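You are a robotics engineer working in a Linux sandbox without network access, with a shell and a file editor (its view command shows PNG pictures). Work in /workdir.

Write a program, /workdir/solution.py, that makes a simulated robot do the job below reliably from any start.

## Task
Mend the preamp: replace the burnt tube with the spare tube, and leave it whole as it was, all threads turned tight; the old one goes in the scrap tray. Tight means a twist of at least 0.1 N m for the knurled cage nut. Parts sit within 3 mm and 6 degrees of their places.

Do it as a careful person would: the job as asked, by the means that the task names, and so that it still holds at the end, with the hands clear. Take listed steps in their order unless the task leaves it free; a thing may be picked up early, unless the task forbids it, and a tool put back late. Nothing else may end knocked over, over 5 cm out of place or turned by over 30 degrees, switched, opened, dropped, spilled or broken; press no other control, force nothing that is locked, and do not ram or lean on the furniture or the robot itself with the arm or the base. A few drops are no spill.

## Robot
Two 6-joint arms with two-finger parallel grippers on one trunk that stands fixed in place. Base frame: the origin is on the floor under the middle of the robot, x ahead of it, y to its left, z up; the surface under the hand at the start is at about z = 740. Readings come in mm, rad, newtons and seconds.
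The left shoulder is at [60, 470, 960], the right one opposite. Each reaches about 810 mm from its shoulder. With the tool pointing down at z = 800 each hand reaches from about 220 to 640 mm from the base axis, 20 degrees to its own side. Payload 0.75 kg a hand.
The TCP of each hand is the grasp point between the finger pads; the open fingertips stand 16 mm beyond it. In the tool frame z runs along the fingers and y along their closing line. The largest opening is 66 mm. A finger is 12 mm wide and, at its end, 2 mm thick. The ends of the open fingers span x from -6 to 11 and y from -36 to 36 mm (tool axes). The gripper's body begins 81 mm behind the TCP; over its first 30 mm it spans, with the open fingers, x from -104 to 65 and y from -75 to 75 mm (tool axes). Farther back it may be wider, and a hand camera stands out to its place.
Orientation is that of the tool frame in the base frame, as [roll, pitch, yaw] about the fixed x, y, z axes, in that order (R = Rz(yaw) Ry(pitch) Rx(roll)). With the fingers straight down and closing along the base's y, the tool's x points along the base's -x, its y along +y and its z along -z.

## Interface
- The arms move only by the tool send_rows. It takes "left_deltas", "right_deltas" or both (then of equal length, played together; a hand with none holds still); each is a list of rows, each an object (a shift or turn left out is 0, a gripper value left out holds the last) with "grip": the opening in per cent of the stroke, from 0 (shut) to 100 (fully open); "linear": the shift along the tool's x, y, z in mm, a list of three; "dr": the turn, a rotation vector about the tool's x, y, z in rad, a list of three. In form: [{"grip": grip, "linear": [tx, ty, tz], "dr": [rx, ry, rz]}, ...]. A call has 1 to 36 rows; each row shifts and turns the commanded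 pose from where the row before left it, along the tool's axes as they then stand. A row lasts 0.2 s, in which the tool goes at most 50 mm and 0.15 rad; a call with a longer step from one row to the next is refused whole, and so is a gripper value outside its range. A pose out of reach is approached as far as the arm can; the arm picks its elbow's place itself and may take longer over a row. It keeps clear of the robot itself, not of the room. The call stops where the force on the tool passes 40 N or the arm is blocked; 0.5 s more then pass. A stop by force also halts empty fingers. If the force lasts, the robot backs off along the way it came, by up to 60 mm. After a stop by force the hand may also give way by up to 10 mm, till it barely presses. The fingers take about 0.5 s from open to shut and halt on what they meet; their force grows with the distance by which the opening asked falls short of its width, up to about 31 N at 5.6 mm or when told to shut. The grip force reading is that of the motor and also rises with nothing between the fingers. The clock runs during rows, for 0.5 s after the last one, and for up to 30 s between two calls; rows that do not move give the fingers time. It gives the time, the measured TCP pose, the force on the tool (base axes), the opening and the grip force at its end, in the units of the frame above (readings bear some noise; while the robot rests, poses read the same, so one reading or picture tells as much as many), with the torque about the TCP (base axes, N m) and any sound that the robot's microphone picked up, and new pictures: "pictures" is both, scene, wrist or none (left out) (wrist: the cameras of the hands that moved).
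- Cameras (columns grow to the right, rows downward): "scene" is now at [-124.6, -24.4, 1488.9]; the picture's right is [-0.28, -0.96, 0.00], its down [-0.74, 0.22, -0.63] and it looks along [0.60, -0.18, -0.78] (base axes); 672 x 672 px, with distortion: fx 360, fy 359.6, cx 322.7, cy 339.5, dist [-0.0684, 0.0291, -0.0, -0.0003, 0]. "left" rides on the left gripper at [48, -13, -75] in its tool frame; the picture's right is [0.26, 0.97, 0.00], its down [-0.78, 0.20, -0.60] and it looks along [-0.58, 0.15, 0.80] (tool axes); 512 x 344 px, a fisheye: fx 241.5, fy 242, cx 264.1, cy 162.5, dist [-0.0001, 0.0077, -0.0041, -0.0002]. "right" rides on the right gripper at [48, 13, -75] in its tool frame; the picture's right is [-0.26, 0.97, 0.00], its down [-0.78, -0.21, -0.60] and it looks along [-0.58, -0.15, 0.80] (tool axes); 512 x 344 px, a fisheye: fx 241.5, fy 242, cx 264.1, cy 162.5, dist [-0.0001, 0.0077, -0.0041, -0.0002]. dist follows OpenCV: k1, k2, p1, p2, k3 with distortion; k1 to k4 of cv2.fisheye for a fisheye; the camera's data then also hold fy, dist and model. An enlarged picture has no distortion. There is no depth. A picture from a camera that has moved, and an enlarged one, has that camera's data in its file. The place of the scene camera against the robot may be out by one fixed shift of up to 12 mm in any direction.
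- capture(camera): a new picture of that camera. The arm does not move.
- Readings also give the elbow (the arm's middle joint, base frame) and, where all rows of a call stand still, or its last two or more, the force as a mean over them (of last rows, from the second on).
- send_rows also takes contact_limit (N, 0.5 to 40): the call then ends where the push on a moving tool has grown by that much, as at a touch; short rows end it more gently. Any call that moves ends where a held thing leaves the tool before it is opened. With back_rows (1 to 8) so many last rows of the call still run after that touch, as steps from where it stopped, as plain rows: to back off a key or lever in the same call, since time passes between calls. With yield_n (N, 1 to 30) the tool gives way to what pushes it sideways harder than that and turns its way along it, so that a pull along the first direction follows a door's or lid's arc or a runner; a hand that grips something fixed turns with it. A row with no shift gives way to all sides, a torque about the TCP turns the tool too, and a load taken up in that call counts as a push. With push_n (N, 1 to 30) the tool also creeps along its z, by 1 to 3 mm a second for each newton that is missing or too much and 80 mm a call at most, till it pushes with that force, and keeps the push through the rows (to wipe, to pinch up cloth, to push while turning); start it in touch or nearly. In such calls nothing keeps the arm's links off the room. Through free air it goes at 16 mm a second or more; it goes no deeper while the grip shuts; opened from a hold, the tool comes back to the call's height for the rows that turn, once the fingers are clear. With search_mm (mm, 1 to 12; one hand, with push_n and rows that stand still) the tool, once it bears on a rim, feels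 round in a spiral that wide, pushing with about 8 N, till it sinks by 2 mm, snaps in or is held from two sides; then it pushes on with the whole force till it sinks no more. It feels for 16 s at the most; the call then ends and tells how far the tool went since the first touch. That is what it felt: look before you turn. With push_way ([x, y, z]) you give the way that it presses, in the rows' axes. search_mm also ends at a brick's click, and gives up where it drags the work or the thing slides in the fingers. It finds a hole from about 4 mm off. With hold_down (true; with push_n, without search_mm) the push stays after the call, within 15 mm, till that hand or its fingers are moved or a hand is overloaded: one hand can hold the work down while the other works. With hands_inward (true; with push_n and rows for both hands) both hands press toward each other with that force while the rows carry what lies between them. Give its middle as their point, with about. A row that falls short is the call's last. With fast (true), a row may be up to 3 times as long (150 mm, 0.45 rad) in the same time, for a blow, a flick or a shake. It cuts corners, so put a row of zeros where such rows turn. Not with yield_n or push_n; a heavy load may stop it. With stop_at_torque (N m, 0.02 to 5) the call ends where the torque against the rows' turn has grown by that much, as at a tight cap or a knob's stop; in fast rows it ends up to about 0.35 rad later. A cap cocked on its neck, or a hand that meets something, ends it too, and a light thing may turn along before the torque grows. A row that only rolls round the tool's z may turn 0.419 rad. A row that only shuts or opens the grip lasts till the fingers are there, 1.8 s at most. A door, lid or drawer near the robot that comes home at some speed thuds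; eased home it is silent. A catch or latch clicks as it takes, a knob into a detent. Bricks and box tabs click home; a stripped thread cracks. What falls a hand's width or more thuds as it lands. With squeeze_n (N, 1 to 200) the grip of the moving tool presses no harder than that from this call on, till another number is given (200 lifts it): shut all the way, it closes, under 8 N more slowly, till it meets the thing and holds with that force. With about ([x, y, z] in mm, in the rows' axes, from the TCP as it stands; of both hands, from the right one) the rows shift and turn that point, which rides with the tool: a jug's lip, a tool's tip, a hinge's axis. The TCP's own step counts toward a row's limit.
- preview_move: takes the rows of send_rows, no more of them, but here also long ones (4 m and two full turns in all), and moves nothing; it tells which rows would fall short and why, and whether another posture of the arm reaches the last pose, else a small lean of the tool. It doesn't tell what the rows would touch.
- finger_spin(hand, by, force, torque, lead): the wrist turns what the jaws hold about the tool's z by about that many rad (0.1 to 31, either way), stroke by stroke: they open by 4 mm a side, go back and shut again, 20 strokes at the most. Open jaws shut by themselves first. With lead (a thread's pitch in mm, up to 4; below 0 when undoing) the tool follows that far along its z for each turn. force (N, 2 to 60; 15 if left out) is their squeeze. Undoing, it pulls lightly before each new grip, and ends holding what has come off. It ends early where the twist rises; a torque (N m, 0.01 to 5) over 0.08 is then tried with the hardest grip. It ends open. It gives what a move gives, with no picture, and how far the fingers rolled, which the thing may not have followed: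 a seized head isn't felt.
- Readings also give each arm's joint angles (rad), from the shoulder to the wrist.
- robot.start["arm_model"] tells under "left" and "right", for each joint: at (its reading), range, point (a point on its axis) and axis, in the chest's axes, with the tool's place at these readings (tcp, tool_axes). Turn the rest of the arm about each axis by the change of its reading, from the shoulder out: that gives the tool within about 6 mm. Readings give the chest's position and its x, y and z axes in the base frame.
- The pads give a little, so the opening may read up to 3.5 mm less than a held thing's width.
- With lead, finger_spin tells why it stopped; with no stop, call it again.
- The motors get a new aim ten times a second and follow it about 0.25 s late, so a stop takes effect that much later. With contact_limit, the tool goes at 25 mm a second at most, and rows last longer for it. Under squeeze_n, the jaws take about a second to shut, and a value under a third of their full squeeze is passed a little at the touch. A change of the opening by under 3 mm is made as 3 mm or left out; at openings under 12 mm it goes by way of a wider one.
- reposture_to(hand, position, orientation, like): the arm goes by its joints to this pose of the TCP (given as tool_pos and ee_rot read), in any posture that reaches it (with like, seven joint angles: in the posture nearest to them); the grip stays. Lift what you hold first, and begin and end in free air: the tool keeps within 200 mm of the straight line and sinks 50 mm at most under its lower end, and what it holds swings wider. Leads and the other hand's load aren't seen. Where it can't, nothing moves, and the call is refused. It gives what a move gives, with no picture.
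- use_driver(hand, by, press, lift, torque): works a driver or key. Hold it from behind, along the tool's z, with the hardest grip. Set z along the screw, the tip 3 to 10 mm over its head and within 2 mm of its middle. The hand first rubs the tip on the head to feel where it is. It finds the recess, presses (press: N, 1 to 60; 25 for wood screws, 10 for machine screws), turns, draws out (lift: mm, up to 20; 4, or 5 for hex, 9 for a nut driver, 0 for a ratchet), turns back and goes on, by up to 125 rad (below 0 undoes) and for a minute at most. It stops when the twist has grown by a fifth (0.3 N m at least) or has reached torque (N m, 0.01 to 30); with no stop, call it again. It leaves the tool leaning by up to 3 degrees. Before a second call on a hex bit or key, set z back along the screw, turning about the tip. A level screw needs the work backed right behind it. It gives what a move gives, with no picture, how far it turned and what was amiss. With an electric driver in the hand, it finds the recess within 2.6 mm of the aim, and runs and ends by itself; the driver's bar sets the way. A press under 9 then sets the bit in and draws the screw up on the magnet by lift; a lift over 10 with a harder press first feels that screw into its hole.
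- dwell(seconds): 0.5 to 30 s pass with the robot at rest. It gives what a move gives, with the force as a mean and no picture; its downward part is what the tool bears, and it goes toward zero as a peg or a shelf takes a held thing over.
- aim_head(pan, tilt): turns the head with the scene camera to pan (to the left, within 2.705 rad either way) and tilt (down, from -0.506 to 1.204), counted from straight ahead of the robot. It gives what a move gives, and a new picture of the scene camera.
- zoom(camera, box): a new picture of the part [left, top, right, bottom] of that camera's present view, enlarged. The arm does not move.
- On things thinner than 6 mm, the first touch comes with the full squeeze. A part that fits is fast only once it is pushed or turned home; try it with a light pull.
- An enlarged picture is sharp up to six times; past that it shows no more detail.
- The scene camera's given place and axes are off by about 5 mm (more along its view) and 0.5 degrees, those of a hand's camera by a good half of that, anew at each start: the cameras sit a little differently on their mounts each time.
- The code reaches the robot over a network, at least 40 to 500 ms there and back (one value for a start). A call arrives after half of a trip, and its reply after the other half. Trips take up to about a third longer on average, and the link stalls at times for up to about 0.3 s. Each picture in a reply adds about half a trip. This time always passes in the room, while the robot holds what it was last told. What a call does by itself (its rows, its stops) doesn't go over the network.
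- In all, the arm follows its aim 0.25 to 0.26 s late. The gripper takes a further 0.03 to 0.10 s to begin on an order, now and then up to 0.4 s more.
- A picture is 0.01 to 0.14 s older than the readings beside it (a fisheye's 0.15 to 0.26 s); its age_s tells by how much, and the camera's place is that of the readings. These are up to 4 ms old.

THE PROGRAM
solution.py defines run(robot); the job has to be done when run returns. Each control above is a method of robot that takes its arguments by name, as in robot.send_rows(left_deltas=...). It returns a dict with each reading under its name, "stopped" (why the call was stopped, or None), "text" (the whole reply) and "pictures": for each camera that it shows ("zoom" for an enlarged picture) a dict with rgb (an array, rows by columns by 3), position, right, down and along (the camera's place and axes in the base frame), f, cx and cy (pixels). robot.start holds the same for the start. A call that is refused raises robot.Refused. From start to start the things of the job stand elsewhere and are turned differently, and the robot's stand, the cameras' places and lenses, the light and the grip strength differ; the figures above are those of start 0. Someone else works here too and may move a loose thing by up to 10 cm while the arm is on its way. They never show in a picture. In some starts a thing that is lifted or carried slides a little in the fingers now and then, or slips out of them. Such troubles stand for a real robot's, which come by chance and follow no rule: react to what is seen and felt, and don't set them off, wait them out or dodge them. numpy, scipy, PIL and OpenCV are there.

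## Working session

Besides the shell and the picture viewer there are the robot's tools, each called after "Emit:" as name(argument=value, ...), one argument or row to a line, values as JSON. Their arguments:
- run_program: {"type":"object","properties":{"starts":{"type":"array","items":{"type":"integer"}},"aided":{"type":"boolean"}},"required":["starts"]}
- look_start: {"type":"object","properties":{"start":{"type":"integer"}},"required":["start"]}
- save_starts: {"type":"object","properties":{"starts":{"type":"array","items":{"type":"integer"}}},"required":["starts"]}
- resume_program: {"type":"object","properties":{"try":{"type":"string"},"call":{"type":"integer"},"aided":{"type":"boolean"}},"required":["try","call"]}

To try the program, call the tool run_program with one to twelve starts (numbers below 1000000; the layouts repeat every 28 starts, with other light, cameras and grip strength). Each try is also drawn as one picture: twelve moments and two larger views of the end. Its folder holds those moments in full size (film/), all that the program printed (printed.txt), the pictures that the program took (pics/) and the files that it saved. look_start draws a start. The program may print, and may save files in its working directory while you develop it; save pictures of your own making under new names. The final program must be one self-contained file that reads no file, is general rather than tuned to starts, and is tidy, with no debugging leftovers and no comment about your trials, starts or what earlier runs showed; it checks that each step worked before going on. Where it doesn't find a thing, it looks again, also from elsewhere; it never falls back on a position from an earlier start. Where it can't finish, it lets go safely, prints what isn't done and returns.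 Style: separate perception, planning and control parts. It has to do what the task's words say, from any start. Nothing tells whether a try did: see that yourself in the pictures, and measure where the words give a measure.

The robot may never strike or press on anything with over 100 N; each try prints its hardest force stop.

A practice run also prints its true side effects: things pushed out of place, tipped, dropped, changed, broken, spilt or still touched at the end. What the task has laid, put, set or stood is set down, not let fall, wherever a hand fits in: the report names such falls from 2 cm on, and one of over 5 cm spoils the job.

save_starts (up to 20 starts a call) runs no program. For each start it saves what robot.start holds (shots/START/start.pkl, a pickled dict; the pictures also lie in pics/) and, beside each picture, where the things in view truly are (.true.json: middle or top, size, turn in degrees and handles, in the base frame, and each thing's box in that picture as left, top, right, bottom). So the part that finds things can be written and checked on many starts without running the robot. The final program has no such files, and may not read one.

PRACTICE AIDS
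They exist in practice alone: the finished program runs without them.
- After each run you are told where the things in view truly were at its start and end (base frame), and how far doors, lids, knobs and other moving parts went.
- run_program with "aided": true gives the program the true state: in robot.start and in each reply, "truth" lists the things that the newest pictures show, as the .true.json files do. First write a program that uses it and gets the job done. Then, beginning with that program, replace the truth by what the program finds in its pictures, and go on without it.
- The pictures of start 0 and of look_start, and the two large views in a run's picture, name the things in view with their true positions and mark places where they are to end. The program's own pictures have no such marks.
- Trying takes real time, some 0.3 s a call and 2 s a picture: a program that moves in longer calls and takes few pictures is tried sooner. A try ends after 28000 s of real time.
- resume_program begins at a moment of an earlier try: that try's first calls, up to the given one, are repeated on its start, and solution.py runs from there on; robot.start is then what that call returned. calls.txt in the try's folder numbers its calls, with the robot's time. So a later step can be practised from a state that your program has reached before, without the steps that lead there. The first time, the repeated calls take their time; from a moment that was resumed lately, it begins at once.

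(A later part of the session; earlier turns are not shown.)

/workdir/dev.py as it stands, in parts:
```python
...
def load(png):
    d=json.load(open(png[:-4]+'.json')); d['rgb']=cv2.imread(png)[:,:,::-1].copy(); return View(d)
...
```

Emit:
run_program(
  starts=[153,181,209,170,171,146,152,149],
  aided=true,
)

```text
start 153: the program ran to its end; ended at 1466 s after 787 calls; force stops 0; side effects: none; picture: runs/048_start153/film.png
truly, at the start (base frame, mm): clamp bar middle [457.0, 110.0, 868.0], turned -90.0 degrees; tube cage middle [457.0, 110.0, 841.0], turned -90.0 degrees; left tube middle [457.0, 157.0, 830.0], turned -90.0 degrees; spare tube middle [420.0, 335.0, 754.0], turned 129.0 degrees; right tube middle [457.0, 63.0, 830.0], turned -90.0 degrees; knurled cage nut middle [457.0, 198.0, 881.0], turned -90.0 degrees; knurled cage nut middle [457.0, 22.0, 881.0], turned -90.0 degrees; burnt tube middle [457.0, 110.0, 830.0], turned -90.0 degrees; scrap tray top [417.0, -140.0, 744.0], turned -62.0 degrees; tube stand middle [302.0, 199.0, 749.0], turned -91.0 degrees; scrap tray middle [417.0, -140.0, 753.0], turned -62.0 degrees; tube preamp middle [495.0, 110.0, 811.0], turned -90.0 degrees
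truly, at the end (base frame, mm): clamp bar middle [457.0, 110.0, 868.0], turned -90.0 degrees; tube cage middle [457.0, 111.0, 841.0], turned -90.0 degrees; left tube middle [457.0, 158.0, 830.0], turned -90.0 degrees; spare tube middle [457.0, 111.0, 830.0], turned 155.0 degrees; right tube middle [456.0, 64.0, 830.0], turned -90.0 degrees; knurled cage nut middle [457.0, 199.0, 881.0], turned -11.0 degrees; knurled cage nut middle [456.0, 23.0, 881.0], turned 97.0 degrees; burnt tube middle [418.0, -141.0, 758.0], turned 30.0 degrees; scrap tray top [418.0, -140.0, 744.0], turned -62.0 degrees
lay the burnt tube in the scrap tray: there is no place for the bu
LEFT 0

start 181: the program ran to its end; ended at 1101 s after 757 calls; force stops 0; side effects: none; picture: runs/048_start181/film.png
truly, at the start (base frame, mm): clamp bar middle [457.0, 110.0, 868.0], turned -90.0 degrees; tube cage middle [457.0, 110.0, 841.0], turned -90.0 degrees; left tube middle [457.0, 157.0, 830.0], turned -90.0 degrees; spare tube middle [420.0, 335.0, 754.0], turned 129.0 degrees; right tube middle [457.0, 63.0, 830.0], turned -90.0 degrees; knurled cage nut middle [457.0, 198.0, 881.0], turned -90.0 degrees; knurled cage nut middle [457.0, 22.0, 881.0], turned -90.0 degrees; burnt tube middle [457.0, 110.0, 830.0], turned -90.0 degrees; scrap tray top [417.0, -140.0, 744.0], turned -62.0 degrees; scrap tray middle [417.0, -140.0, 753.0], turned -62.0 degrees; tube stand middle [302.0, 199.0, 749.0], turned -91.0 degrees; tube preamp middle [495.0, 110.0, 811.0], turned -90.0 degrees
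truly, at the end (base frame, mm): clamp bar middle [454.0, 112.0, 868.0], turned -92.0 degrees; tube cage middle [454.0, 112.0, 841.0], turned -92.0 degrees; left tube middle [456.0, 158.0, 830.0], turned -92.0 degrees; spare tube middle [454.0, 111.0, 830.0], turned 153.0 degrees; right tube middle [453.0, 64.0, 830.0], turned -92.0 degrees; knurled cage nut middle [457.0, 199.0, 881.0], turned -16.0 degrees; knurled cage nut middle [451.0, 23.0, 881.0], turned -102.0 degrees; burnt tube middle [423.0, -130.0, 758.0], turned 30.0 degrees; scrap tray top [418.0, -140.0, 744.0], turned -62.0 degrees
screw the right nut tight: the right nut is not where it was.
LEFT 0

start 209: the program ran to its end; ended at 1117 s after 762 calls; force stops 0; side effects: none; picture: runs/048_start209/film.png
truly, at the start (base frame, mm): clamp bar middle [457.0, 110.0, 868.0], turned -90.0 degrees; tube cage middle [457.0, 110.0, 841.0], turned -90.0 degrees; left tube middle [457.0, 157.0, 830.0], turned -90.0 degrees; spare tube middle [420.0, 335.0, 754.0], turned 129.0 degrees; right tube middle [457.0, 63.0, 830.0], turned -90.0 degrees; knurled cage nut middle [457.0, 198.0, 881.0], turned -90.0 degrees; knurled cage nut middle [457.0, 22.0, 881.0], turned -90.0 degrees; burnt tube middle [457.0, 110.0, 830.0], turned -90.0 degrees; scrap tray top [417.0, -140.0, 744.0], turned -62.0 degrees; tube stand middle [302.0, 199.0, 749.0], turned -91.0 degrees; scrap tray middle [417.0, -140.0, 753.0], turned -62.0 degrees; tube preamp middle [495.0, 110.0, 811.0], turned -90.0 degrees; preamp leaflet middle [726.0, 185.0, 873.0], turned -94.0 degrees
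truly, at the end (base frame, mm): clamp bar middle [453.0, 107.0, 868.0], turned -89.0 degrees; tube cage middle [452.0, 107.0, 841.0], turned -89.0 degrees; left tube middle [452.0, 154.0, 830.0], turned -89.0 degrees; spare tube middle [453.0, 107.0, 830.0], turned 154.0 degrees; right tube middle [454.0, 60.0, 830.0], turned -89.0 degrees; knurled cage nut middle [451.0, 195.0, 881.0], turned -17.0 degrees; knurled cage nut middle [454.0, 19.0, 881.0], turned -133.0 degrees; burnt tube middle [421.0, -153.0, 758.0], turned 30.0 degrees; scrap tray top [418.0, -140.0, 744.0], turned -62.0 degrees
take the right nut off: the right nut is not between the fingers.
lay the burnt tube in the scrap tray: there is no place for the bu
LEFT 0

start 170: the program ran to its end; ended at 1213 s after 737 calls; force stops 2, the hardest at 40 N; side effects: none; picture: runs/048_start170/film.png
truly, at the start (base frame, mm): clamp bar middle [457.0, 60.0, 868.0], turned -90.0 degrees; tube cage middle [457.0, 60.0, 841.0], turned -90.0 degrees; left tube middle [457.0, 107.0, 830.0], turned -90.0 degrees; spare tube middle [441.0, 367.0, 754.0], turned 161.0 degrees; right tube middle [457.0, 13.0, 830.0], turned -90.0 degrees; knurled cage nut middle [457.0, 148.0, 881.0], turned -90.0 degrees; knurled cage nut middle [457.0, -28.0, 881.0], turned -90.0 degrees; burnt tube middle [457.0, 60.0, 830.0], turned -90.0 degrees; scrap tray top [490.0, -153.0, 744.0], turned -123.0 degrees; scrap tray middle [490.0, -153.0, 753.0], turned -123.0 degrees; tube stand middle [424.0, 235.0, 749.0], turned -60.0 degrees; tube preamp middle [495.0, 60.0, 811.0], turned -90.0 degrees
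truly, at the end (base frame, mm): clamp bar middle [457.0, 60.0, 868.0], turned -89.0 degrees; tube cage middle [457.0, 60.0, 841.0], turned -90.0 degrees; left tube middle [457.0, 107.0, 830.0], turned -90.0 degrees; spare tube middle [457.0, 60.0, 830.0], turned 154.0 degrees; right tube middle [457.0, 13.0, 830.0], turned -90.0 degrees; knurled cage nut middle [456.0, 148.0, 881.0], turned 8.0 degrees; knurled cage nut middle [457.0, -28.0, 881.0], turned 38.0 degrees; burnt tube middle [487.0, -146.0, 758.0], turned 146.0 degrees; scrap tray top [490.0, -152.0, 744.0], turned -123.0 degrees; purple t-shirt middle [492.0, 734.0, 766.0], its own corners (two of the hem, then the upper outer ends) [[510.0, 726.0, 741.0], [476.0, 785.0, 741.0], [454.0, 821.0, 745.0], [558.0, 661.0, 741.0]], the middle of its top edge [492.0, 849.0, 741.0], 24% lying open

LEFT 0

start 171: the program ran to its end; ended at 1729 s after 1031 calls; force stops 0; side effects: pa tube1 on the floor; picture: runs/048_start171/film.png
truly, at the start (base frame, mm): clamp bar middle [457.0, 60.0, 868.0], turned -90.0 degrees; tube cage middle [457.0, 60.0, 841.0], turned -90.0 degrees; left tube middle [457.0, 107.0, 830.0], turned -90.0 degrees; spare tube middle [347.0, 63.0, 754.0], turned -9.0 degrees; right tube middle [457.0, 13.0, 830.0], turned -90.0 degrees; knurled cage nut middle [457.0, 148.0, 881.0], turned -90.0 degrees; knurled cage nut middle [457.0, -28.0, 881.0], turned -90.0 degrees; burnt tube middle [457.0, 60.0, 830.0], turned -90.0 degrees; scrap tray top [424.0, -205.0, 744.0], turned -52.0 degrees; tube stand middle [298.0, 246.0, 749.0], turned -87.0 degrees; scrap tray middle [424.0, -205.0, 753.0], turned -52.0 degrees; tube preamp middle [495.0, 60.0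, 811.0], turned -90.0 degrees
truly, at the end (base frame, mm): clamp bar middle [334.0, 60.0, 744.0], turned -94.0 degrees; tube cage middle [412.0, 512.0, 790.0], turned -180.0 degrees; left tube middle [457.0, 107.0, 830.0], turned -90.0 degrees; right tube middle [457.0, 13.0, 830.0], turned -90.0 degrees; knurled cage nut middle [473.0, 275.0, 746.0], turned -158.0 degrees; knurled cage nut middle [323.0, -81.0, 746.0], turned -121.0 degrees; burnt tube middle [425.0, -204.0, 758.0], turned -139.0 degrees; scrap tray top [424.0, -205.0, 744.0], turned -52.0 degrees; purple t-shirt middle [492.0, 734.0, 766.0], its own corners (two of the hem, then the upper outer ends) [[510.0, 726.0, 741.0], [476.0, 785.0, 741.0], [454.0, 821.0, 745.0], [558.0, 661.0, 741.0]], the middle of its top edge [492.0, 849.0, 741.0], 24% lying open; tube stand middle [298.0, 246.0, 749.0], turned -87.0 degrees
take the clamp bar off: the clamp bar has slipped out of the finge
fit the spare tube: the spare tube is not where it was.
fit the spare tube: the spare tube was not found.
fit the spare tube: the spare tube was not found.
fit the spare tube: the spare tube was not found.
fit the spare tube: the spare tube was not found.
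LEFT 5

start 146: the program ran to its end; ended at 1064 s after 717 calls; force stops 0; side effects: none; picture: runs/048_start146/film.png
truly, at the start (base frame, mm): clamp bar middle [457.0, -40.0, 868.0], turned -90.0 degrees; tube cage middle [457.0, -40.0, 841.0], turned -90.0 degrees; left tube middle [457.0, 7.0, 830.0], turned -90.0 degrees; spare tube middle [301.0, -60.0, 754.0], turned -73.0 degrees; right tube middle [457.0, -87.0, 830.0], turned -90.0 degrees; knurled cage nut middle [457.0, 48.0, 881.0], turned -90.0 degrees; knurled cage nut middle [457.0, -128.0, 881.0], turned -90.0 degrees; burnt tube middle [457.0, -40.0, 830.0], turned -90.0 degrees; scrap tray top [430.0, -237.0, 744.0], turned -85.0 degrees; scrap tray middle [430.0, -237.0, 753.0], turned -85.0 degrees; tube preamp middle [495.0, -40.0, 811.0], turned -90.0 degrees; tube stand middle [430.0, 232.0, 749.0], turned -105.0 degrees
truly, at the end (base frame, mm): clamp bar middle [457.0, -40.0, 868.0], turned -90.0 degrees; tube cage middle [457.0, -41.0, 841.0], turned -90.0 degrees; left tube middle [457.0, 7.0, 830.0], turned -90.0 degrees; spare tube middle [457.0, -40.0, 830.0], turned 161.0 degrees; right tube middle [457.0, -87.0, 830.0], turned -90.0 degrees; knurled cage nut middle [457.0, 48.0, 881.0], turned -41.0 degrees; knurled cage nut middle [457.0, -128.0, 881.0], turned 4.0 degrees; burnt tube middle [435.0, -229.0, 758.0], turned 0.0 degrees; scrap tray top [430.0, -237.0, 744.0], turned -85.0 degrees; purple t-shirt middle [492.0, 634.0, 766.0], its own corners (two of the hem, then the upper outer ends) [[510.0, 626.0, 741.0], [476.0, 685.0, 741.0], [454.0, 721.0, 745.0], [558.0, 561.0, 741.0]], the middle of its top edge [492.0, 749.0, 741.0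], 24% lying open

LEFT 0

start 152: the program ran to its end; ended at 1079 s after 718 calls; force stops 0; side effects: none; picture: runs/048_start152/film.png
truly, at the start (base frame, mm): clamp bar middle [457.0, 160.0, 868.0], turned -90.0 degrees; tube cage middle [457.0, 160.0, 841.0], turned -90.0 degrees; left tube middle [457.0, 207.0, 830.0], turned -90.0 degrees; spare tube middle [316.0, 296.0, 754.0], turned -110.0 degrees; right tube middle [457.0, 113.0, 830.0], turned -90.0 degrees; knurled cage nut middle [457.0, 248.0, 881.0], turned -90.0 degrees; knurled cage nut middle [457.0, 72.0, 881.0], turned -90.0 degrees; burnt tube middle [457.0, 160.0, 830.0], turned -90.0 degrees; scrap tray top [460.0, -67.0, 744.0], turned -92.0 degrees; scrap tray middle [460.0, -67.0, 753.0], turned -92.0 degrees; tube preamp middle [495.0, 160.0, 811.0], turned -90.0 degrees; tube stand middle [424.0, 347.0, 749.0], turned -111.0 degrees
truly, at the end (base frame, mm): clamp bar middle [456.0, 161.0, 868.0], turned -91.0 degrees; tube cage middle [456.0, 161.0, 841.0], turned -91.0 degrees; left tube middle [457.0, 208.0, 830.0], turned -91.0 degrees; spare tube middle [456.0, 161.0, 830.0], turned 153.0 degrees; right tube middle [455.0, 114.0, 830.0], turned -91.0 degrees; knurled cage nut middle [457.0, 249.0, 881.0], turned -66.0 degrees; knurled cage nut middle [455.0, 73.0, 881.0], turned -41.0 degrees; burnt tube middle [463.0, -62.0, 758.0], turned 30.0 degrees; scrap tray top [460.0, -68.0, 744.0], turned -92.0 degrees; tube stand middle [424.0, 347.0, 749.0], turned -111.0 degrees

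LEFT 0

start 149: the program ran to its end; ended at 1265 s after 751 calls; force stops 1, the hardest at 40 N; side effects: none; picture: runs/048_start149/film.png
truly, at the start (base frame, mm): clamp bar middle [457.0, 110.0, 868.0], turned -90.0 degrees; tube cage middle [457.0, 110.0, 841.0], turned -90.0 degrees; left tube middle [457.0, 157.0, 830.0], turned -90.0 degrees; spare tube middle [351.0, 93.0, 754.0], turned -54.0 degrees; right tube middle [457.0, 63.0, 830.0], turned -90.0 degrees; knurled cage nut middle [457.0, 198.0, 881.0], turned -90.0 degrees; knurled cage nut middle [457.0, 22.0, 881.0], turned -90.0 degrees; burnt tube middle [457.0, 110.0, 830.0], turned -90.0 degrees; scrap tray top [401.0, -108.0, 744.0], turned -129.0 degrees; scrap tray middle [401.0, -108.0, 753.0], turned -129.0 degrees; tube preamp middle [495.0, 110.0, 811.0], turned -90.0 degrees; tube stand middle [330.0, 312.0, 749.0], turned -103.0 degrees
truly, at the end (base frame, mm): clamp bar middle [456.0, 110.0, 868.0], turned -90.0 degrees; tube cage middle [457.0, 110.0, 841.0], turned -91.0 degrees; left tube middle [457.0, 157.0, 830.0], turned -91.0 degrees; spare tube middle [456.0, 110.0, 830.0], turned 154.0 degrees; right tube middle [456.0, 63.0, 830.0], turned -91.0 degrees; knurled cage nut middle [457.0, 198.0, 881.0], turned -33.0 degrees; knurled cage nut middle [455.0, 22.0, 881.0], turned -178.0 degrees; burnt tube middle [401.0, -110.0, 758.0], turned -173.0 degrees; scrap tray top [401.0, -108.0, 744.0], turned -129.0 degrees; tube stand middle [330.0, 312.0, 749.0], turned -103.0 degrees

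LEFT 0
```

```bash
cd /workdir; grep -n "Setback\|=====" runs/048_start171/log.txt | head -20; awk '/===== remove clamp/{f=1} f' runs/048_start171/log.txt | grep -v "CHECK\|fit#" | sed 's/  */ /g' | cut -c1-190 | sed -n 1,110p
```

```text
1:===== orient
31:===== remove right nut
106:===== remove left nut
183:===== remove cage
202:===== remove clamp bar
213:Setback while trying to take the clamp bar off: the clamp bar has slipped out of the fingers.
214:===== recover
220:===== find_fallen clamp bar
240:===== scrap
287:===== fit spare tube
310:Setback while trying to fit the spare tube: the spare tube is not where it was.
311:===== recover
316:===== fit spare tube
403:Setback while trying to fit the spare tube: the spare tube was not found.
404:===== recover
409:===== fit spare tube
493:Setback while trying to fit the spare tube: the spare tube was not found.
494:===== recover
499:===== fit spare tube
589:Setback while trying to fit the spare tube: the spare tube was not found.
===== remove clamp bar
 #264 t506 plan_carry clamp bar l 0.9: [454. 74. 879.] lean 20 az 90 camup e1.2 r0.3 -> [415. 373. 756.] lean 20 az -0 camup e1.7 r0.1
 #266 t512 go left [454. 74. 934.] miss [ 2. -1.4 2.6] [-0.2 -0.3 0.5] q [0.68 0.64 1.08 0.32 1.25 2.07]
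 #269 t516 glide True miss [ 1.2 1.6 -0.5] [ 0. -0.1 0.1] F [ 4.6 -3.6 5.5]
 #272 t520 glide True miss [-0. 1.5 0.6] [-0.1 -0.1 -0. ] F [ 4.2 -3. 6. ]
 #275 t524 settle [ 1. -0.2 -1.8] [-0. -0.2 0.1]
 #276 t526 clasp open 23.1 sq 24.0 [clamp bar: est-true [-0.4 0.5 -0.5] tilt 0.0/1 yaw -0.2/-90.0 true [457.0, 60.0, 868.0]]
 #277 send_rows: stopped in row 7 (left hand): the held thing left the tool; the commanded pose is now the measured one []
Setback while trying to take the clamp bar off: the clamp bar has slipped out of the fingers.
===== recover
 #278 send_rows: None ['heard: thud, thud, thud']
 #279 t536 go left [ 250. 550. 1080.] miss [-1.3 -0.4 -3.4] [-0.2 0.4 0.4] q [-0.35 -0.47 1.95 0.02 1.69 -0.46]
 #283 t539 find_preamp True [454.45 68.37 740. ] yaw -0.10 offset [-2.41 8.24 0. ] fix [-7.1 5.9 1.5] [-0.4 -0.5 0. ]
===== find_fallen clamp bar
 #286 t547 go left [ 461. 141. 1016.] miss [ 1.6 -1.2 3.2] [-0.1 -0.2 0.1] q [0.54 0.44 1.17 0.41 1.35 1.96]
 #290 t552 go left [ 361. 141. 1016.] miss [-4. 0.3 -1.8] [0. 0.2 0.4] q [0.67 0.16 1.57 0.4 1.18 2.03]
 #292 pose_of_fallen ['0.83/278', '0.89/174', '0.87/234']
 #292 t554 find_fallen clamp bar True askew False edge False [-122. -1. 4.] [clamp bar: est-true [ 1.3 -0.4 0.5] tilt 0.0/180 yaw -3.7/-94.0 true [334.0, 60.0, 744.0]]
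 #297 t554 search spare tube False [spare tube: est-true [-49.2 110.7 739.6] tilt 92.5/93 yaw -93.1/-83.0 true [397.0, -47.0, 14.0]]
===== scrap
 #298 t568 go left [ 250. 550. 1080.] miss [ 3.2 1.1 -1.4] [ 0.2 0.3 -0.1] q [-0.36 -0.48 1.96 0.03 1.7 -0.46]
 #300 t569 mottle 0.63
 #300 t569 mottle 0.11
 #300 t569 mottle 0.65
 #305 t569 search spare tube False [spare tube: est-true [-49.2 110.7 739.6] tilt 92.5/93 yaw -93.1/-83.0 true [397.0, -47.0, 14.0]]
 #305 t569 plan_carry burnt tube r 2.4: [454. 67. 853.] lean 30 az -124 camdn e0.9 r0.0 -> [ 430. -213. 770.] lean 48 az -52 camup e1.5 r0.8
 #307 t585 go right [454. 67. 908.] miss [-0.7 1.4 6.9] [ 0.5 -0.6 0.4] q [ 0.92 0.85 0.85 0.03 0.92 -0.06]
 #310 t588 glide True miss [-1.1 2.2 4.6] [ 0.5 -0.2 -0. ] F [3. 3.5 5.1]
 #313 t593 glide True miss [-0.3 0.2 1.1] [ 0.1 -0.4 -0. ] F [1.5 3. 4.8]
 #313 t593 settle [-0.3 0.2 1.1] [ 0.1 -0.4 -0. ]
 #314 t594 clasp open 25.1 sq 24.1 [burnt tube: est-true [0.5 0.4 0.5] tilt 0.0/0 yaw -0.1/-90.0 true [457.0, 60.0, 830.0]]
 #315 t596 press [0. 0. 4.] -> 0.0 open 25.1 F [14.4 20.2 -8.9]
 #316 send_rows: None ['heard: pop']
 #316 t597 press [0. 0. 7.] -> 34.8 open 24.8 F [-1.2 -0.5 -8.1]
 #317 t600 glide True miss [-0.9 0.5 -0.3] [-0. 0.3 -0. ] F [ 0.7 0.2 -8.2]
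 wide n=84 s=0.68 [-1.7 -2.6 1.6] [ 0.1 -0.1 0. ]
 #319 t601 measure_hold True open 24.8 [burnt tube: est-true [-1.5 -0.9 1.3] tilt 0.4/3 yaw 56.2/-90.0 true [459.0, 59.0, 880.0]]
 #320 t611 go right [ 428. -210. 812.] miss [-3.3 1.8 -1.9] [0.1 0.5 0.3] q [0.29 0.74 1.52 0.77 1.33 0.83]
 #322 t612 measure_hold True open 24.8 [burnt tube: est-true [ 2.4 -2.3 1.9] tilt 77.1/80 yaw -51.9/-156.0 true [420.0, -203.0, 808.0]]
 #323 t612 locate True [scrap tray: est-true [-0.1 0.5 0. ] tilt 0.0/0 yaw 127.3/-52.0 true [424.0, -205.0, 753.0]]
 #324 t615 glide True miss [-2.3 -0.1 -0.4] [-0.4 0.4 -0.2] F [-9.4 -2.2 4.9]
 #325 t617 glide True miss [-0.9 -0.9 0. ] [ 0.1 0.3 -0.1] F [-9. -4.2 5.2]
 #326 t619 glide True miss [-1.9 -1.1 -3.8] [-0.7 0.4 0.1] F [-7. -1.8 10.3]
 #328 t623 glide True miss [ 0.5 -0.3 0.8] [-0.1 -0.2 -0.1] F [11.5 4. -8.7]
 #330 t626 go right [ 462. -253. 982.] miss [-0.7 -2.3 -1.3] [-0.2 0.2 0.2] q [0.32 0.47 1.24 0.39 1.62 1.1 ]
 #332 t628 matches 0.94
 #332 t628 find_in_tray True [ 1. -4. 18.] [burnt tube: est-true [ 1.8 2.5 -0.4] tilt 92.5/93 yaw -54.0/-139.0 true [425.0, -204.0, 758.0]]
===== fit spare tube
 #337 t628 search spare tube False 
 #337 t628 plan_carry spare tube l 7.1: [345. 61. 764.] lean 3 az -93 camup e1.3 r-0.0 -> [444. 69. 840.] lean 90 az 180 camdn e1.6 r-1.9
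 #337 t628 plan_carry spare tube l 9.3: [345. 61. 764.] lean 3 az -93 camup e1.3 r-0.0 -> [390. 373. 764.] lean 3 az -0 camup e2.0 r0.0
 #339 t644 go right [ 250. -550. 1080.] miss [ 2.6 0.8 -4.7] [-0. 0.4 0.1] q [-0.44 -0.49 1.98 -0.01 1.65 -0.44]
 #340 t649 go left [345. 61. 819.] miss [ 1.5 -4.1 2.8] [-0.1 -0.5 -0.3] q [ 0.95 0.72 1.3 0. 1.2 -0.76]
 #342 t650 locate False 
Setback while trying to fit the spare tube: the spare tube is not where it was.
===== recover
 #343 t656 go left [ 250. 550. 1080.] miss [-1.1 3.8 -1.3] [0. 0.4 0.2] q [-0.34 -0.48 1.96 0.03 1.69 -0.44]
 #347 t660 find_preamp True [454.56 68.38 740. ] yaw -0.10 offset [-2.41 8.24 0. ] fix [-6.8 5.6 1.9] [-0.4 -0.5 0. ]
===== fit spare tube
 #352 t660 search spare tube False 
 #354 t672 go left [367. 190. 975.] miss [ 2. -1.4 0.8] [ 0.1 -0.1 -0.1] q [ 0.73 0.25 1.53 0.03 1.4 -0.15]
 #358 t674 search spare tube False 
 #360 t681 go left [272. 172. 966.] miss [-2.1 2.2 -0.2] [0.1 0.2 0.1] q [0.78 0.3 1.55 0.33 1.65 0.64]
 #366 t682 search spare tube False 
 #368 t692 go left [368. 22. 966.] miss [ 0.8 -2. 4.1] [-0.2 -0.6 0.1] q [0.85 0.48 1.27 0.35 1.11 2.22]
 #373 t694 search spare tube False 
 #375 t701 go left [242. 9. 966.] miss [-2.5 1. -0.4] [ 0.1 0. -0.4] q [1.01 0.45 1.3 0.47 1.33 1.6 ]
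 #381 t703 search spare tube False 
 #383 t712 go left [548. 232. 966.] miss [0.4 1.6 0.1] [-0.4 -0.1 0.2] q [0.31 0.63 1. 0.44 1.42 1.73]
 #385 t714 search spare tube False 
 #387 t718 go left [422. 429. 966.] miss [-0.7 2.3 -0.6] [-0. 0.2 -0.1] q [-0.03 0.29 1.55 0.32 1.65 0.62]
 #390 t720 search spare tube False 
 #392 t726 go left [ 250. 550. 1080.] miss [-0.9 0.8 -1.2] [ 0.2 0.2 -0.1] q [-0.36 -0.47 1.95 0.03 1.7 -0.45]
 #393 t732 go right [491. -39. 969.] miss [ 1.9 -0.5 7. ] [ 0.1 -0.7 -0. ] q [ 0.89 0.74 0.82 -0.34 1.29 -2.22]
 #395 t733 search spare tube False 
 #397 t741 go right [ 250. -550. 1080.] miss [ 0.7 -1.7 -0.6] [0.2 0.7 0. ] q [-0.42 -0.5 1.99 -0.01 1.63 -0.42]
 #398 t744 go left [259. 328. 966.] miss [ 0.9 -2. 2. ] [ 0.4 0.2 -0.3] q [ 0.65 0. 1.96 -0.03 1.64 -0.22]
 #404 t745 search spare tube False 
Setback while trying to fit the spare tube: the spare tube was not found.
===== recover
 #405 t753 go left [ 250. 550. 1080.] miss [-0.3 2.6 -0.5] [-0.1 -0.2 0.6] q [-0.34 -0.47 1.96 0.02 1.7 -0.45]
 #409 t756 find_preamp True [454.59 68.39 740. ] yaw -0.09 offset [-2.41 8.24 0. ] fix [-6.7 5.7 2. ] [-0.4 -0.5 0. ]
===== fit spare tube
 #414 t756 search spare tube False 
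 #416 t769 go left [367. 190. 975.] miss [-2.4 -2.3 1.1] [ 0.2 -0.4 -0.4] q [ 0.72 0.26 1.52 0.03 1.41 -0.16]
 #419 t771 search spare tube False 
 #421 t776 go left [272. 172. 966.] miss [-0.9 -0.3 -0.1] [-0.1 0.3 0.3] q [0.78 0.29 1.56 0.32 1.65 0.64]
 #427 t778 search spare tube False 
 #429 t788 go left [368. 22. 966.] miss [-0.1 -0. 1.9] [-0.4 -0.4 0. ] q [0.85 0.49 1.25 0.34 1.12 2.23]
 #434 t789 search spare tube False 
 #436 t797 go left [242. 9. 966.] miss [-1. -0.4 0.8] [-0.1 0.4 -0.2] q [1.01 0.45 1.32 0.46 1.33 1.6 ]
 #442 t799 search spare tube False 
 #444 t808 go left [548. 232. 966.] miss [3.3 1.2 1.3] [-0.3 -0.4 0.3] q [0.31 0.62 1.02 0.45 1.41 1.72]
 #446 t810 search spare tube False 
 #448 t814 go left [422. 429. 966.] miss [-0.2 0.5 -1. ] [ 0.1 0.4 -0.1] q [-0.03 0.29 1.56 0.32 1.65 0.62]
 #451 t816 search spare tube False 
 #453 t821 go left [ 250. 550. 1080.] miss [-1.8 1.4 0.6] [ 0.3 0.3 -0.2] q [-0.36 -0.47 1.96 0.03 1.69 -0.45]
 #454 t828 go right [491. -39. 969.] miss [ 1. -1. 3.8] [-0.3 -0.6 0.1] q [ 0.89 0.74 0.81 -0.34 1.29 -2.22]
 #456 t829 search spare tube False 
 #458 t837 go right [ 250. -550. 1080.] miss [-0.1 0.5 -3.3] [ 0.2 0.7 -0. ] q [-0.43 -0.49 1.98 -0.01 1.63 -0.43]
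 #459 t840 go left [259. 328. 966.] miss [-2.9 -1.7 0.8] [ 0.4 0.1 -0.3] q [ 0.64 0.01 1.95 -0.03 1.65 -0.23]
 #465 t841 search spare tube False 
Setback while trying to fit the spare tube: the spare tube was not found.
===== recover
 #466 t849 go left [ 250. 550. 1080.] miss [1.5 2.3 0.5] [-0. -0.4 0.6] q [-0.35 -0.47 1.96 0.02 1.7 -0.46]
 #470 t852 find_preamp True [454.36 68.24 740. ] yaw -0.10 offset [-2.41 8.24 0. ] fix [-6.3 5.4 2.1] [-0.4 -0.5 0. ]
===== fit spare tube
 #475 t852 search spare tube False 
 #477 t865 go left [367. 190. 975.] miss [-0.5 -2.3 0.3] [ 0.1 -0.3 -0.3] q [ 0.72 0.25 1.52 0.03 1.41 -0.16]
 #481 t866 search spare tube False 
```

View /workdir/runs/048_start171/film.png

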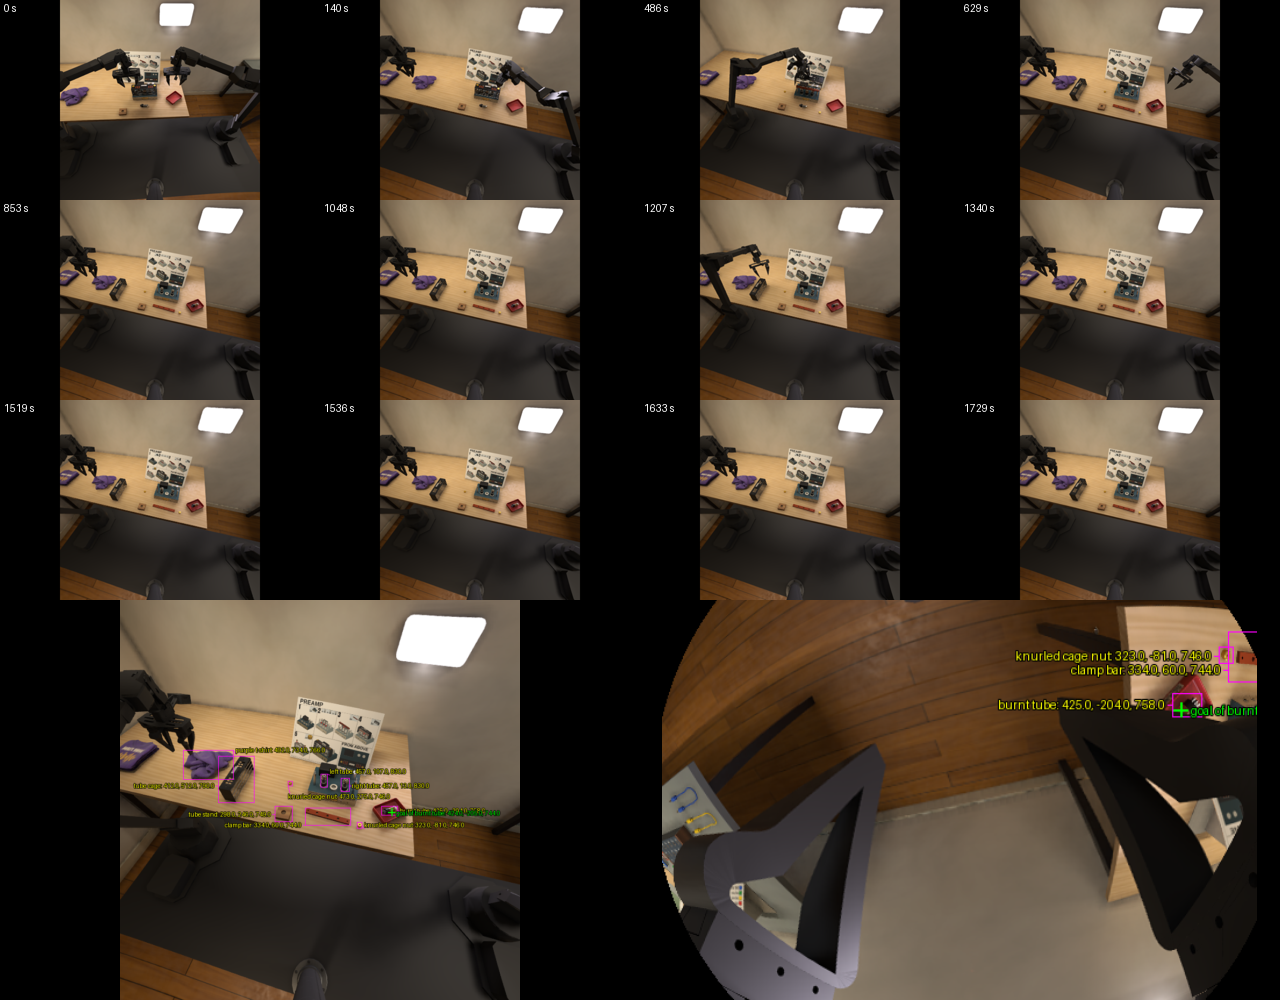

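```bash
cd /workdir; ls runs/048_start171/pics | sed -n 1,400p | awk -F_ '$1>=286 && $1<=345' | grep png | tr '\n' ' '; echo; grep -n "locate True.*clamp" runs/048_start170/log.txt | cut -c1-150;  ls runs/048_start170/pics | grep png | awk -F_ '$1>=380 && $1<=420' | tr '\n' ' '
```

```text
286_left.png 289_left.png 296_left.png 299_left.png 305_scene.png 309_left.png 312_left.png 322_scene.png 324_scene.png 325_zoom.png 326_zoom.png 330_left.png 334_left.png 335_scene.png 336_zoom.png 337_zoom.png 338_zoom.png 339_zoom.png 342_zoom.png 343_scene.png 344_zoom.png 345_zoom.png 
314:  #379 t639 locate True [clamp bar: est-true [-6.5 -0.   0.5] tilt 0.0/0 yaw -29.7/-120.0 true [361.0, 513.0, 744.0]]
317:  #382 t643 locate True [clamp bar: est-true [-6.4 -0.1  0.5] tilt 0.0/0 yaw -29.9/-120.0 true [361.0, 513.0, 744.0]]
384_zoom.png 387_zoom.png 393_zoom.png 398_zoom.png 399_left.png 402_zoom.png 403_left.png 417_left.png 418_scene.png 
```

```bash
cd /workdir; python - <<'E'
import cv2,numpy as np,pickle
from dev import *
ims=[cv2.imread(f'runs/048_start171/pics/{n}_left.png') for n in (330,334)]
v=pickle.load(open('runs/048_start170/fit379.pkl','rb'))[0]
ims.append(cv2.resize(v.rgb[:,:,::-1],(512,344)))
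v=pickle.load(open('runs/048_start171/fit342.pkl','rb'))[0]
ims.append(cv2.resize(v.rgb[:,:,::-1],(512,344)))
g=np.vstack([np.hstack(ims[:2]),np.hstack(ims[2:])])
cv2.imwrite('pics/m.png',cv2.resize(g,None,fx=1.5,fy=1.5,interpolation=cv2.INTER_CUBIC))
E
```

```text
(no output)
```

View /workdir/pics/m.png

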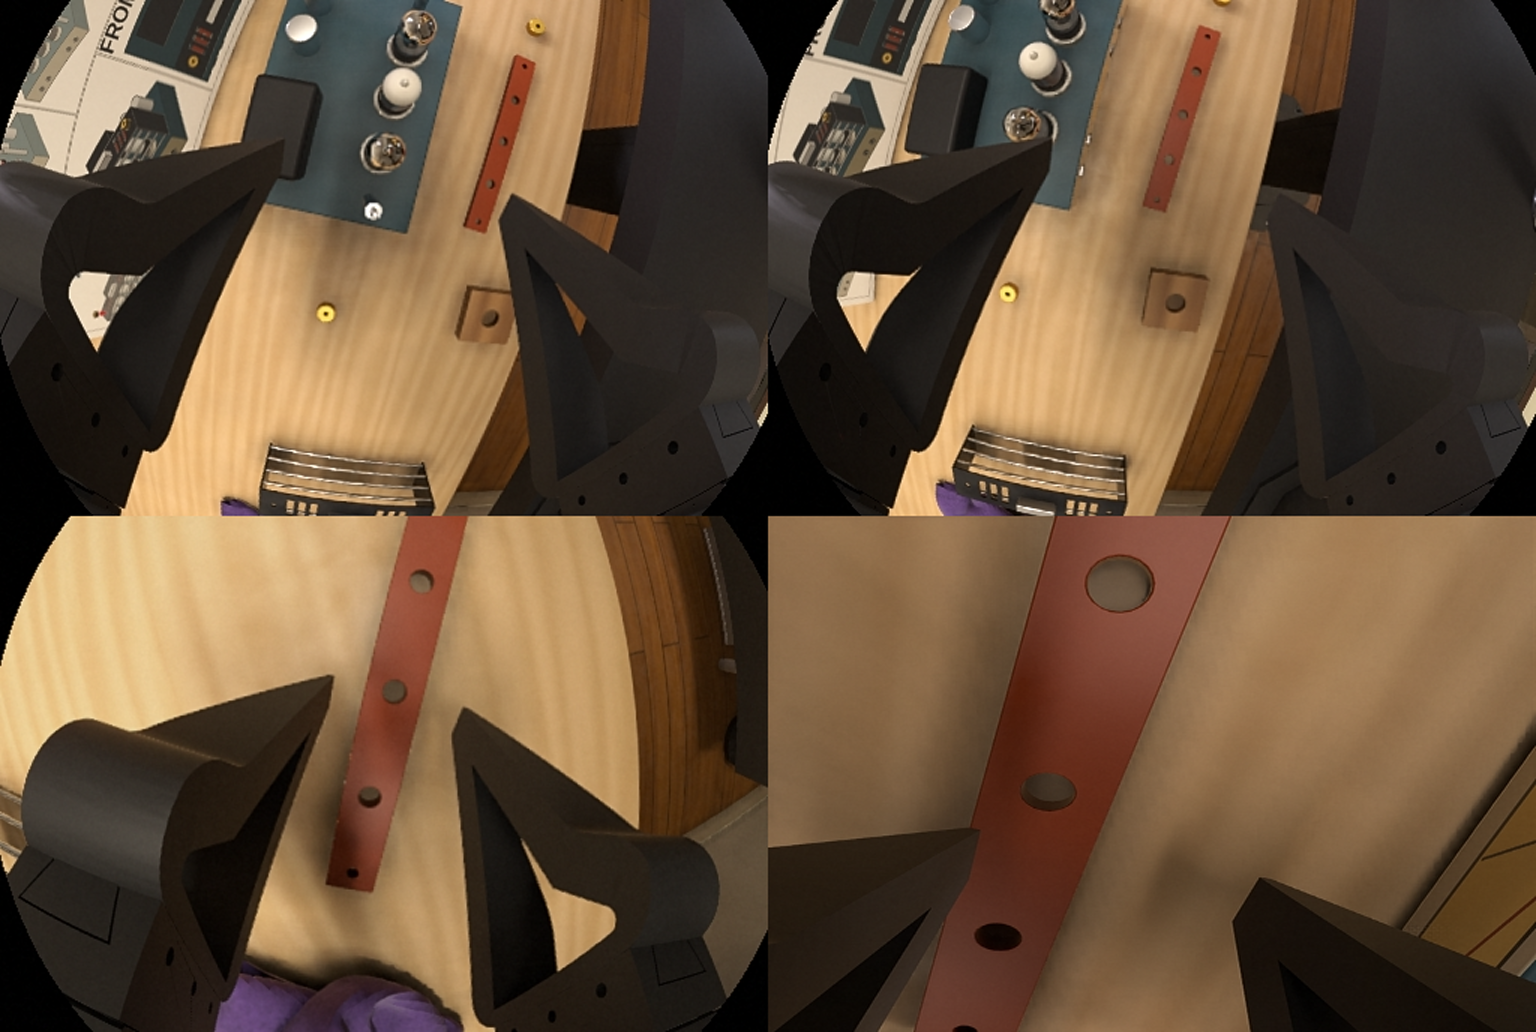

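```bash
cd /workdir; grep -B32 -A8 "not between" runs/048_start209/log.txt | grep -v "CHECK" | sed 's/  */ /g' | cut -c1-190; echo; grep -B16 -A3 "no place" runs/048_start209/log.txt | grep -v "CHECK" | sed 's/  */ /g' | cut -c1-190
```

```text
 fit#13 lay_by_picture n=69 s=0.57 [-9.2 -5.9 -1.2] [-0.1 0.1 -2.1]
 fit#13 lay_by_picture n=64 s=0.36 [12.3 16.2 0.9] [ 0.2 -0.2 -4.1]
 fit#13 lay_by_picture n=64 s=0.77 [-7.8 -7. -1.4] [-0.1 0.1 -2.8]
 #13 t10 search spare tube True [spare tube: est-true [ 0.3 0.3 -0.4] tilt 92.5/93 yaw 45.2/129.0 true [420.0, 335.0, 754.0]]
 #14 t16 go left [409. 560. 870.] miss [-1.3 -2.1 0.6] [-0.2 0. -0.2] q [-0.21 0.44 1.64 -0.09 1.47 -0.18]
 fit#20 find_mount n=121 s=0.99 [-3.6 -0.3 8.3] [-0. -0.1 0. ]
 fit#20 find_mount n=121 s=0.99 [ 0. -0. 0.1] [-0. -0.1 -0. ]
 #21 t24 go left [ 420. 179. 1010.] miss [ 0.4 -1.2 -0.3] [ 0.1 -0.3 -0.1] q [0.68 0.35 1.23 0. 1.55 0.68]
 fit#23 register n=558 s=0.82 [ -1.5 2.6 -13.1] [ 3.3 -0.2 -1.9]
 #24 t28 go left [420. 179. 980.] miss [0.8 0.5 3.5] [-0.2 -0.4 0. ] q [ 0.71 0.41 1.29 -0.04 1.47 -0.37]
 fit#26 register n=409 s=0.79 [-0.6 -0.2 0.9] [ 0.2 0.1 -0.2]
 #27 t33 go left [ 250. 550. 1080.] miss [-0.1 2.8 -2.4] [-0. 0.3 0.1] q [-0.31 -0.51 1.98 -0.05 1.69 -0.35]
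 #28 t39 go right [334. -40. 870.] miss [ 0.5 -1.2 -2. ] [-0.3 -0.2 0.1] q [ 1.16 0.51 1.5 -0.48 0.97 -1.73]
 fit#34 find_mount n=104 s=0.92 [-0. -0.9 -0.8] [ 0. 0.1 -0.2]
 fit#34 find_mount n=119 s=0.99 [ 0. -0.2 -0.1] [-0.1 -0. -0.1]
 #35 t50 go right [ 421. 59. 1010.] miss [ 1.2 -0.1 2.2] [ 0.1 -0.2 -0. ] q [0.97 0.68 0.77 0. 1.13 0.97]
 fit#37 register n=709 s=0.72 [-20.3 -7. -12.9] [ 2.2 5.5 -2.5]
 #38 t54 go right [421. 59. 980.] miss [-0.2 -0. 0.5] [-0. -0.2 0.3] q [ 0.95 0.75 0.73 0.08 1.24 -0.04]
 fit#40 register n=441 s=0.69 [ 1.8 -1. -0.2] [0.1 0.1 0. ]
===== remove right nut
 #42 t62 go right [ 250. -550. 1080.] miss [-2.5 -0.8 -0.4] [ 0.1 0.4 -0.4] q [-0.47 -0.47 1.96 0.08 1.65 -0.41]
 #43 t69 go left [459. 33. 949.] miss [ 0.1 -0.2 1.6] [0.1 0.1 0.1] q [ 0.86 0.8 0.71 -0.05 1.41 -2.8 ]
 fit#45 register n=270 s=0.80 [-2.5 -0.5 -1.7] [0.1 0.3 0.1]
 #46 t71 glide True miss [0.3 1.2 0.1] [ 0.2 -0.2 -0.2] F [-8.7 9.6 0.6]
 fit#48 register n=231 s=0.80 [-0.2 -0.2 0. ] [ 0.1 0.1 -0.1]
 #49 t74 glide True miss [ 0. -0.2 2.1] [-0. 0. 0.3] F [ 5.1 -5.5 4.3]
 #50 t75 settle [-0.2 0.2 -0.9] [ 0.3 0.1 -0. ]
 #50 t75 settle [-0.2 0.2 -1. ] [ 0.5 0.2 -0.2]
 #51 t76 clasp open 18.8 sq 28.5 [right nut: est-true [ 0.6 -0.1 0. ] tilt 0.0/0 yaw 0.4/-90.0 true [457.0, 22.0, 881.0]]
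 #52 send_rows: stopped in row 14 (left hand): the held thing left the tool; the commanded pose is now the measured one []
 #52 t80 roll 5.60 -> 1.99 open 0.0 T 0.07 pos [458.9 31.6 903.3]
Setback while trying to take the right nut off: the right nut is not between the fingers.
===== recover
 #54 t87 go left [ 250. 550. 1080.] miss [-2.1 -3.6 -1.2] [-0.4 0.9 0.2] q [-0.34 -0.5 1.97 -0.05 1.67 -0.38]
 fit#58 find_preamp n=906 s=0.71 [-1.5 -3.5 0.4] [-0. 0.2 2.8]
 #58 t89 find_preamp True [458.38 114.62 740. ] yaw 2.77 offset [3.61 9.3 0. ] fix [-5.9 2.6 6.1] [-0.2 -0.4 0. ]
===== remove right nut
 #60 t98 go left [461. 29. 949.] miss [0.4 2.4 3.8] [ 0.1 -0.2 0. ] q [ 0.87 0.82 0.68 -0.04 1.41 -2.8 ]

 #287 t444 mottle 0.13
 #287 t444 mottle 0.56
 #288 t444 plan_carry burnt tube l 3.0: [451. 115. 848.] lean 50 az -178 camup e1.7 r-1.3 -> [ 412. -115. 768.] lean 38 az 119 camdn e0.9 r-0.0
 #290 t453 go left [451. 115. 903.] miss [ 1. -2.3 2.7] [ 0.2 -0.7 -0.2] q [ 1.01 0.48 1.68 -1.15 0.83 -1.38]
 fit#292 register n=314 s=0.76 [-2.8 -2.4 0.6] [-0.2 0.3 -0.6]
 #293 t456 glide True miss [0.3 1.2 1.4] [ 0.2 -0.5 -0.3] F [ 2.1 -1.9 4.5]
 fit#295 register n=298 s=0.75 [-0.4 -0.3 0.1] [-0. 0. -0.]
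 #296 t458 glide True miss [1.4 1.7 0.8] [ 0. -0.3 0.3] F [ 1. -3.1 5.8]
 #297 t460 settle [-0. 0.2 -0.6] [ 0. 0.4 -0.3]
 #298 t461 clasp open 25.1 sq 25.9 [burnt tube: est-true [-0. 0. 0.5] tilt 0.0/0 yaw 2.4/-88.0 true [455.0, 106.0, 830.0]]
 #299 send_rows: None ['heard: pop']
 #299 t462 press [0. 0. 4.] -> 7.0 open 25.0 F [ 0.7 -3.8 -9. ]
 #300 t463 press [0. 0. 4.] -> 12.5 open 25.0 F [ 0.5 -0.6 -8. ]
 #301 t465 glide True miss [-0.7 0.3 -1.1] [ 0.1 0.1 -0.1] F [-0.3 1.8 -8.6]
 fit#303 fitted n=76 s=0.71 [-0.7 -0.2 0.7] [0.2 3.9 0.1]
 #303 t466 measure_hold True open 25.0 [burnt tube: est-true [-1.1 -1.4 1.3] tilt 4.0/4 yaw -177.5/-88.0 true [455.0, 107.0, 876.0]]
Setback while trying to lay the burnt tube in the scrap tray: there is no place for the burnt tube.
===== recover
 #305 t475 go left [ 250. 550. 1080.] miss [ 1.7 3.2 -4.9] [-0.5 0.5 0.3] q [-0.32 -0.52 1.97 -0.06 1.69 -0.35]
```

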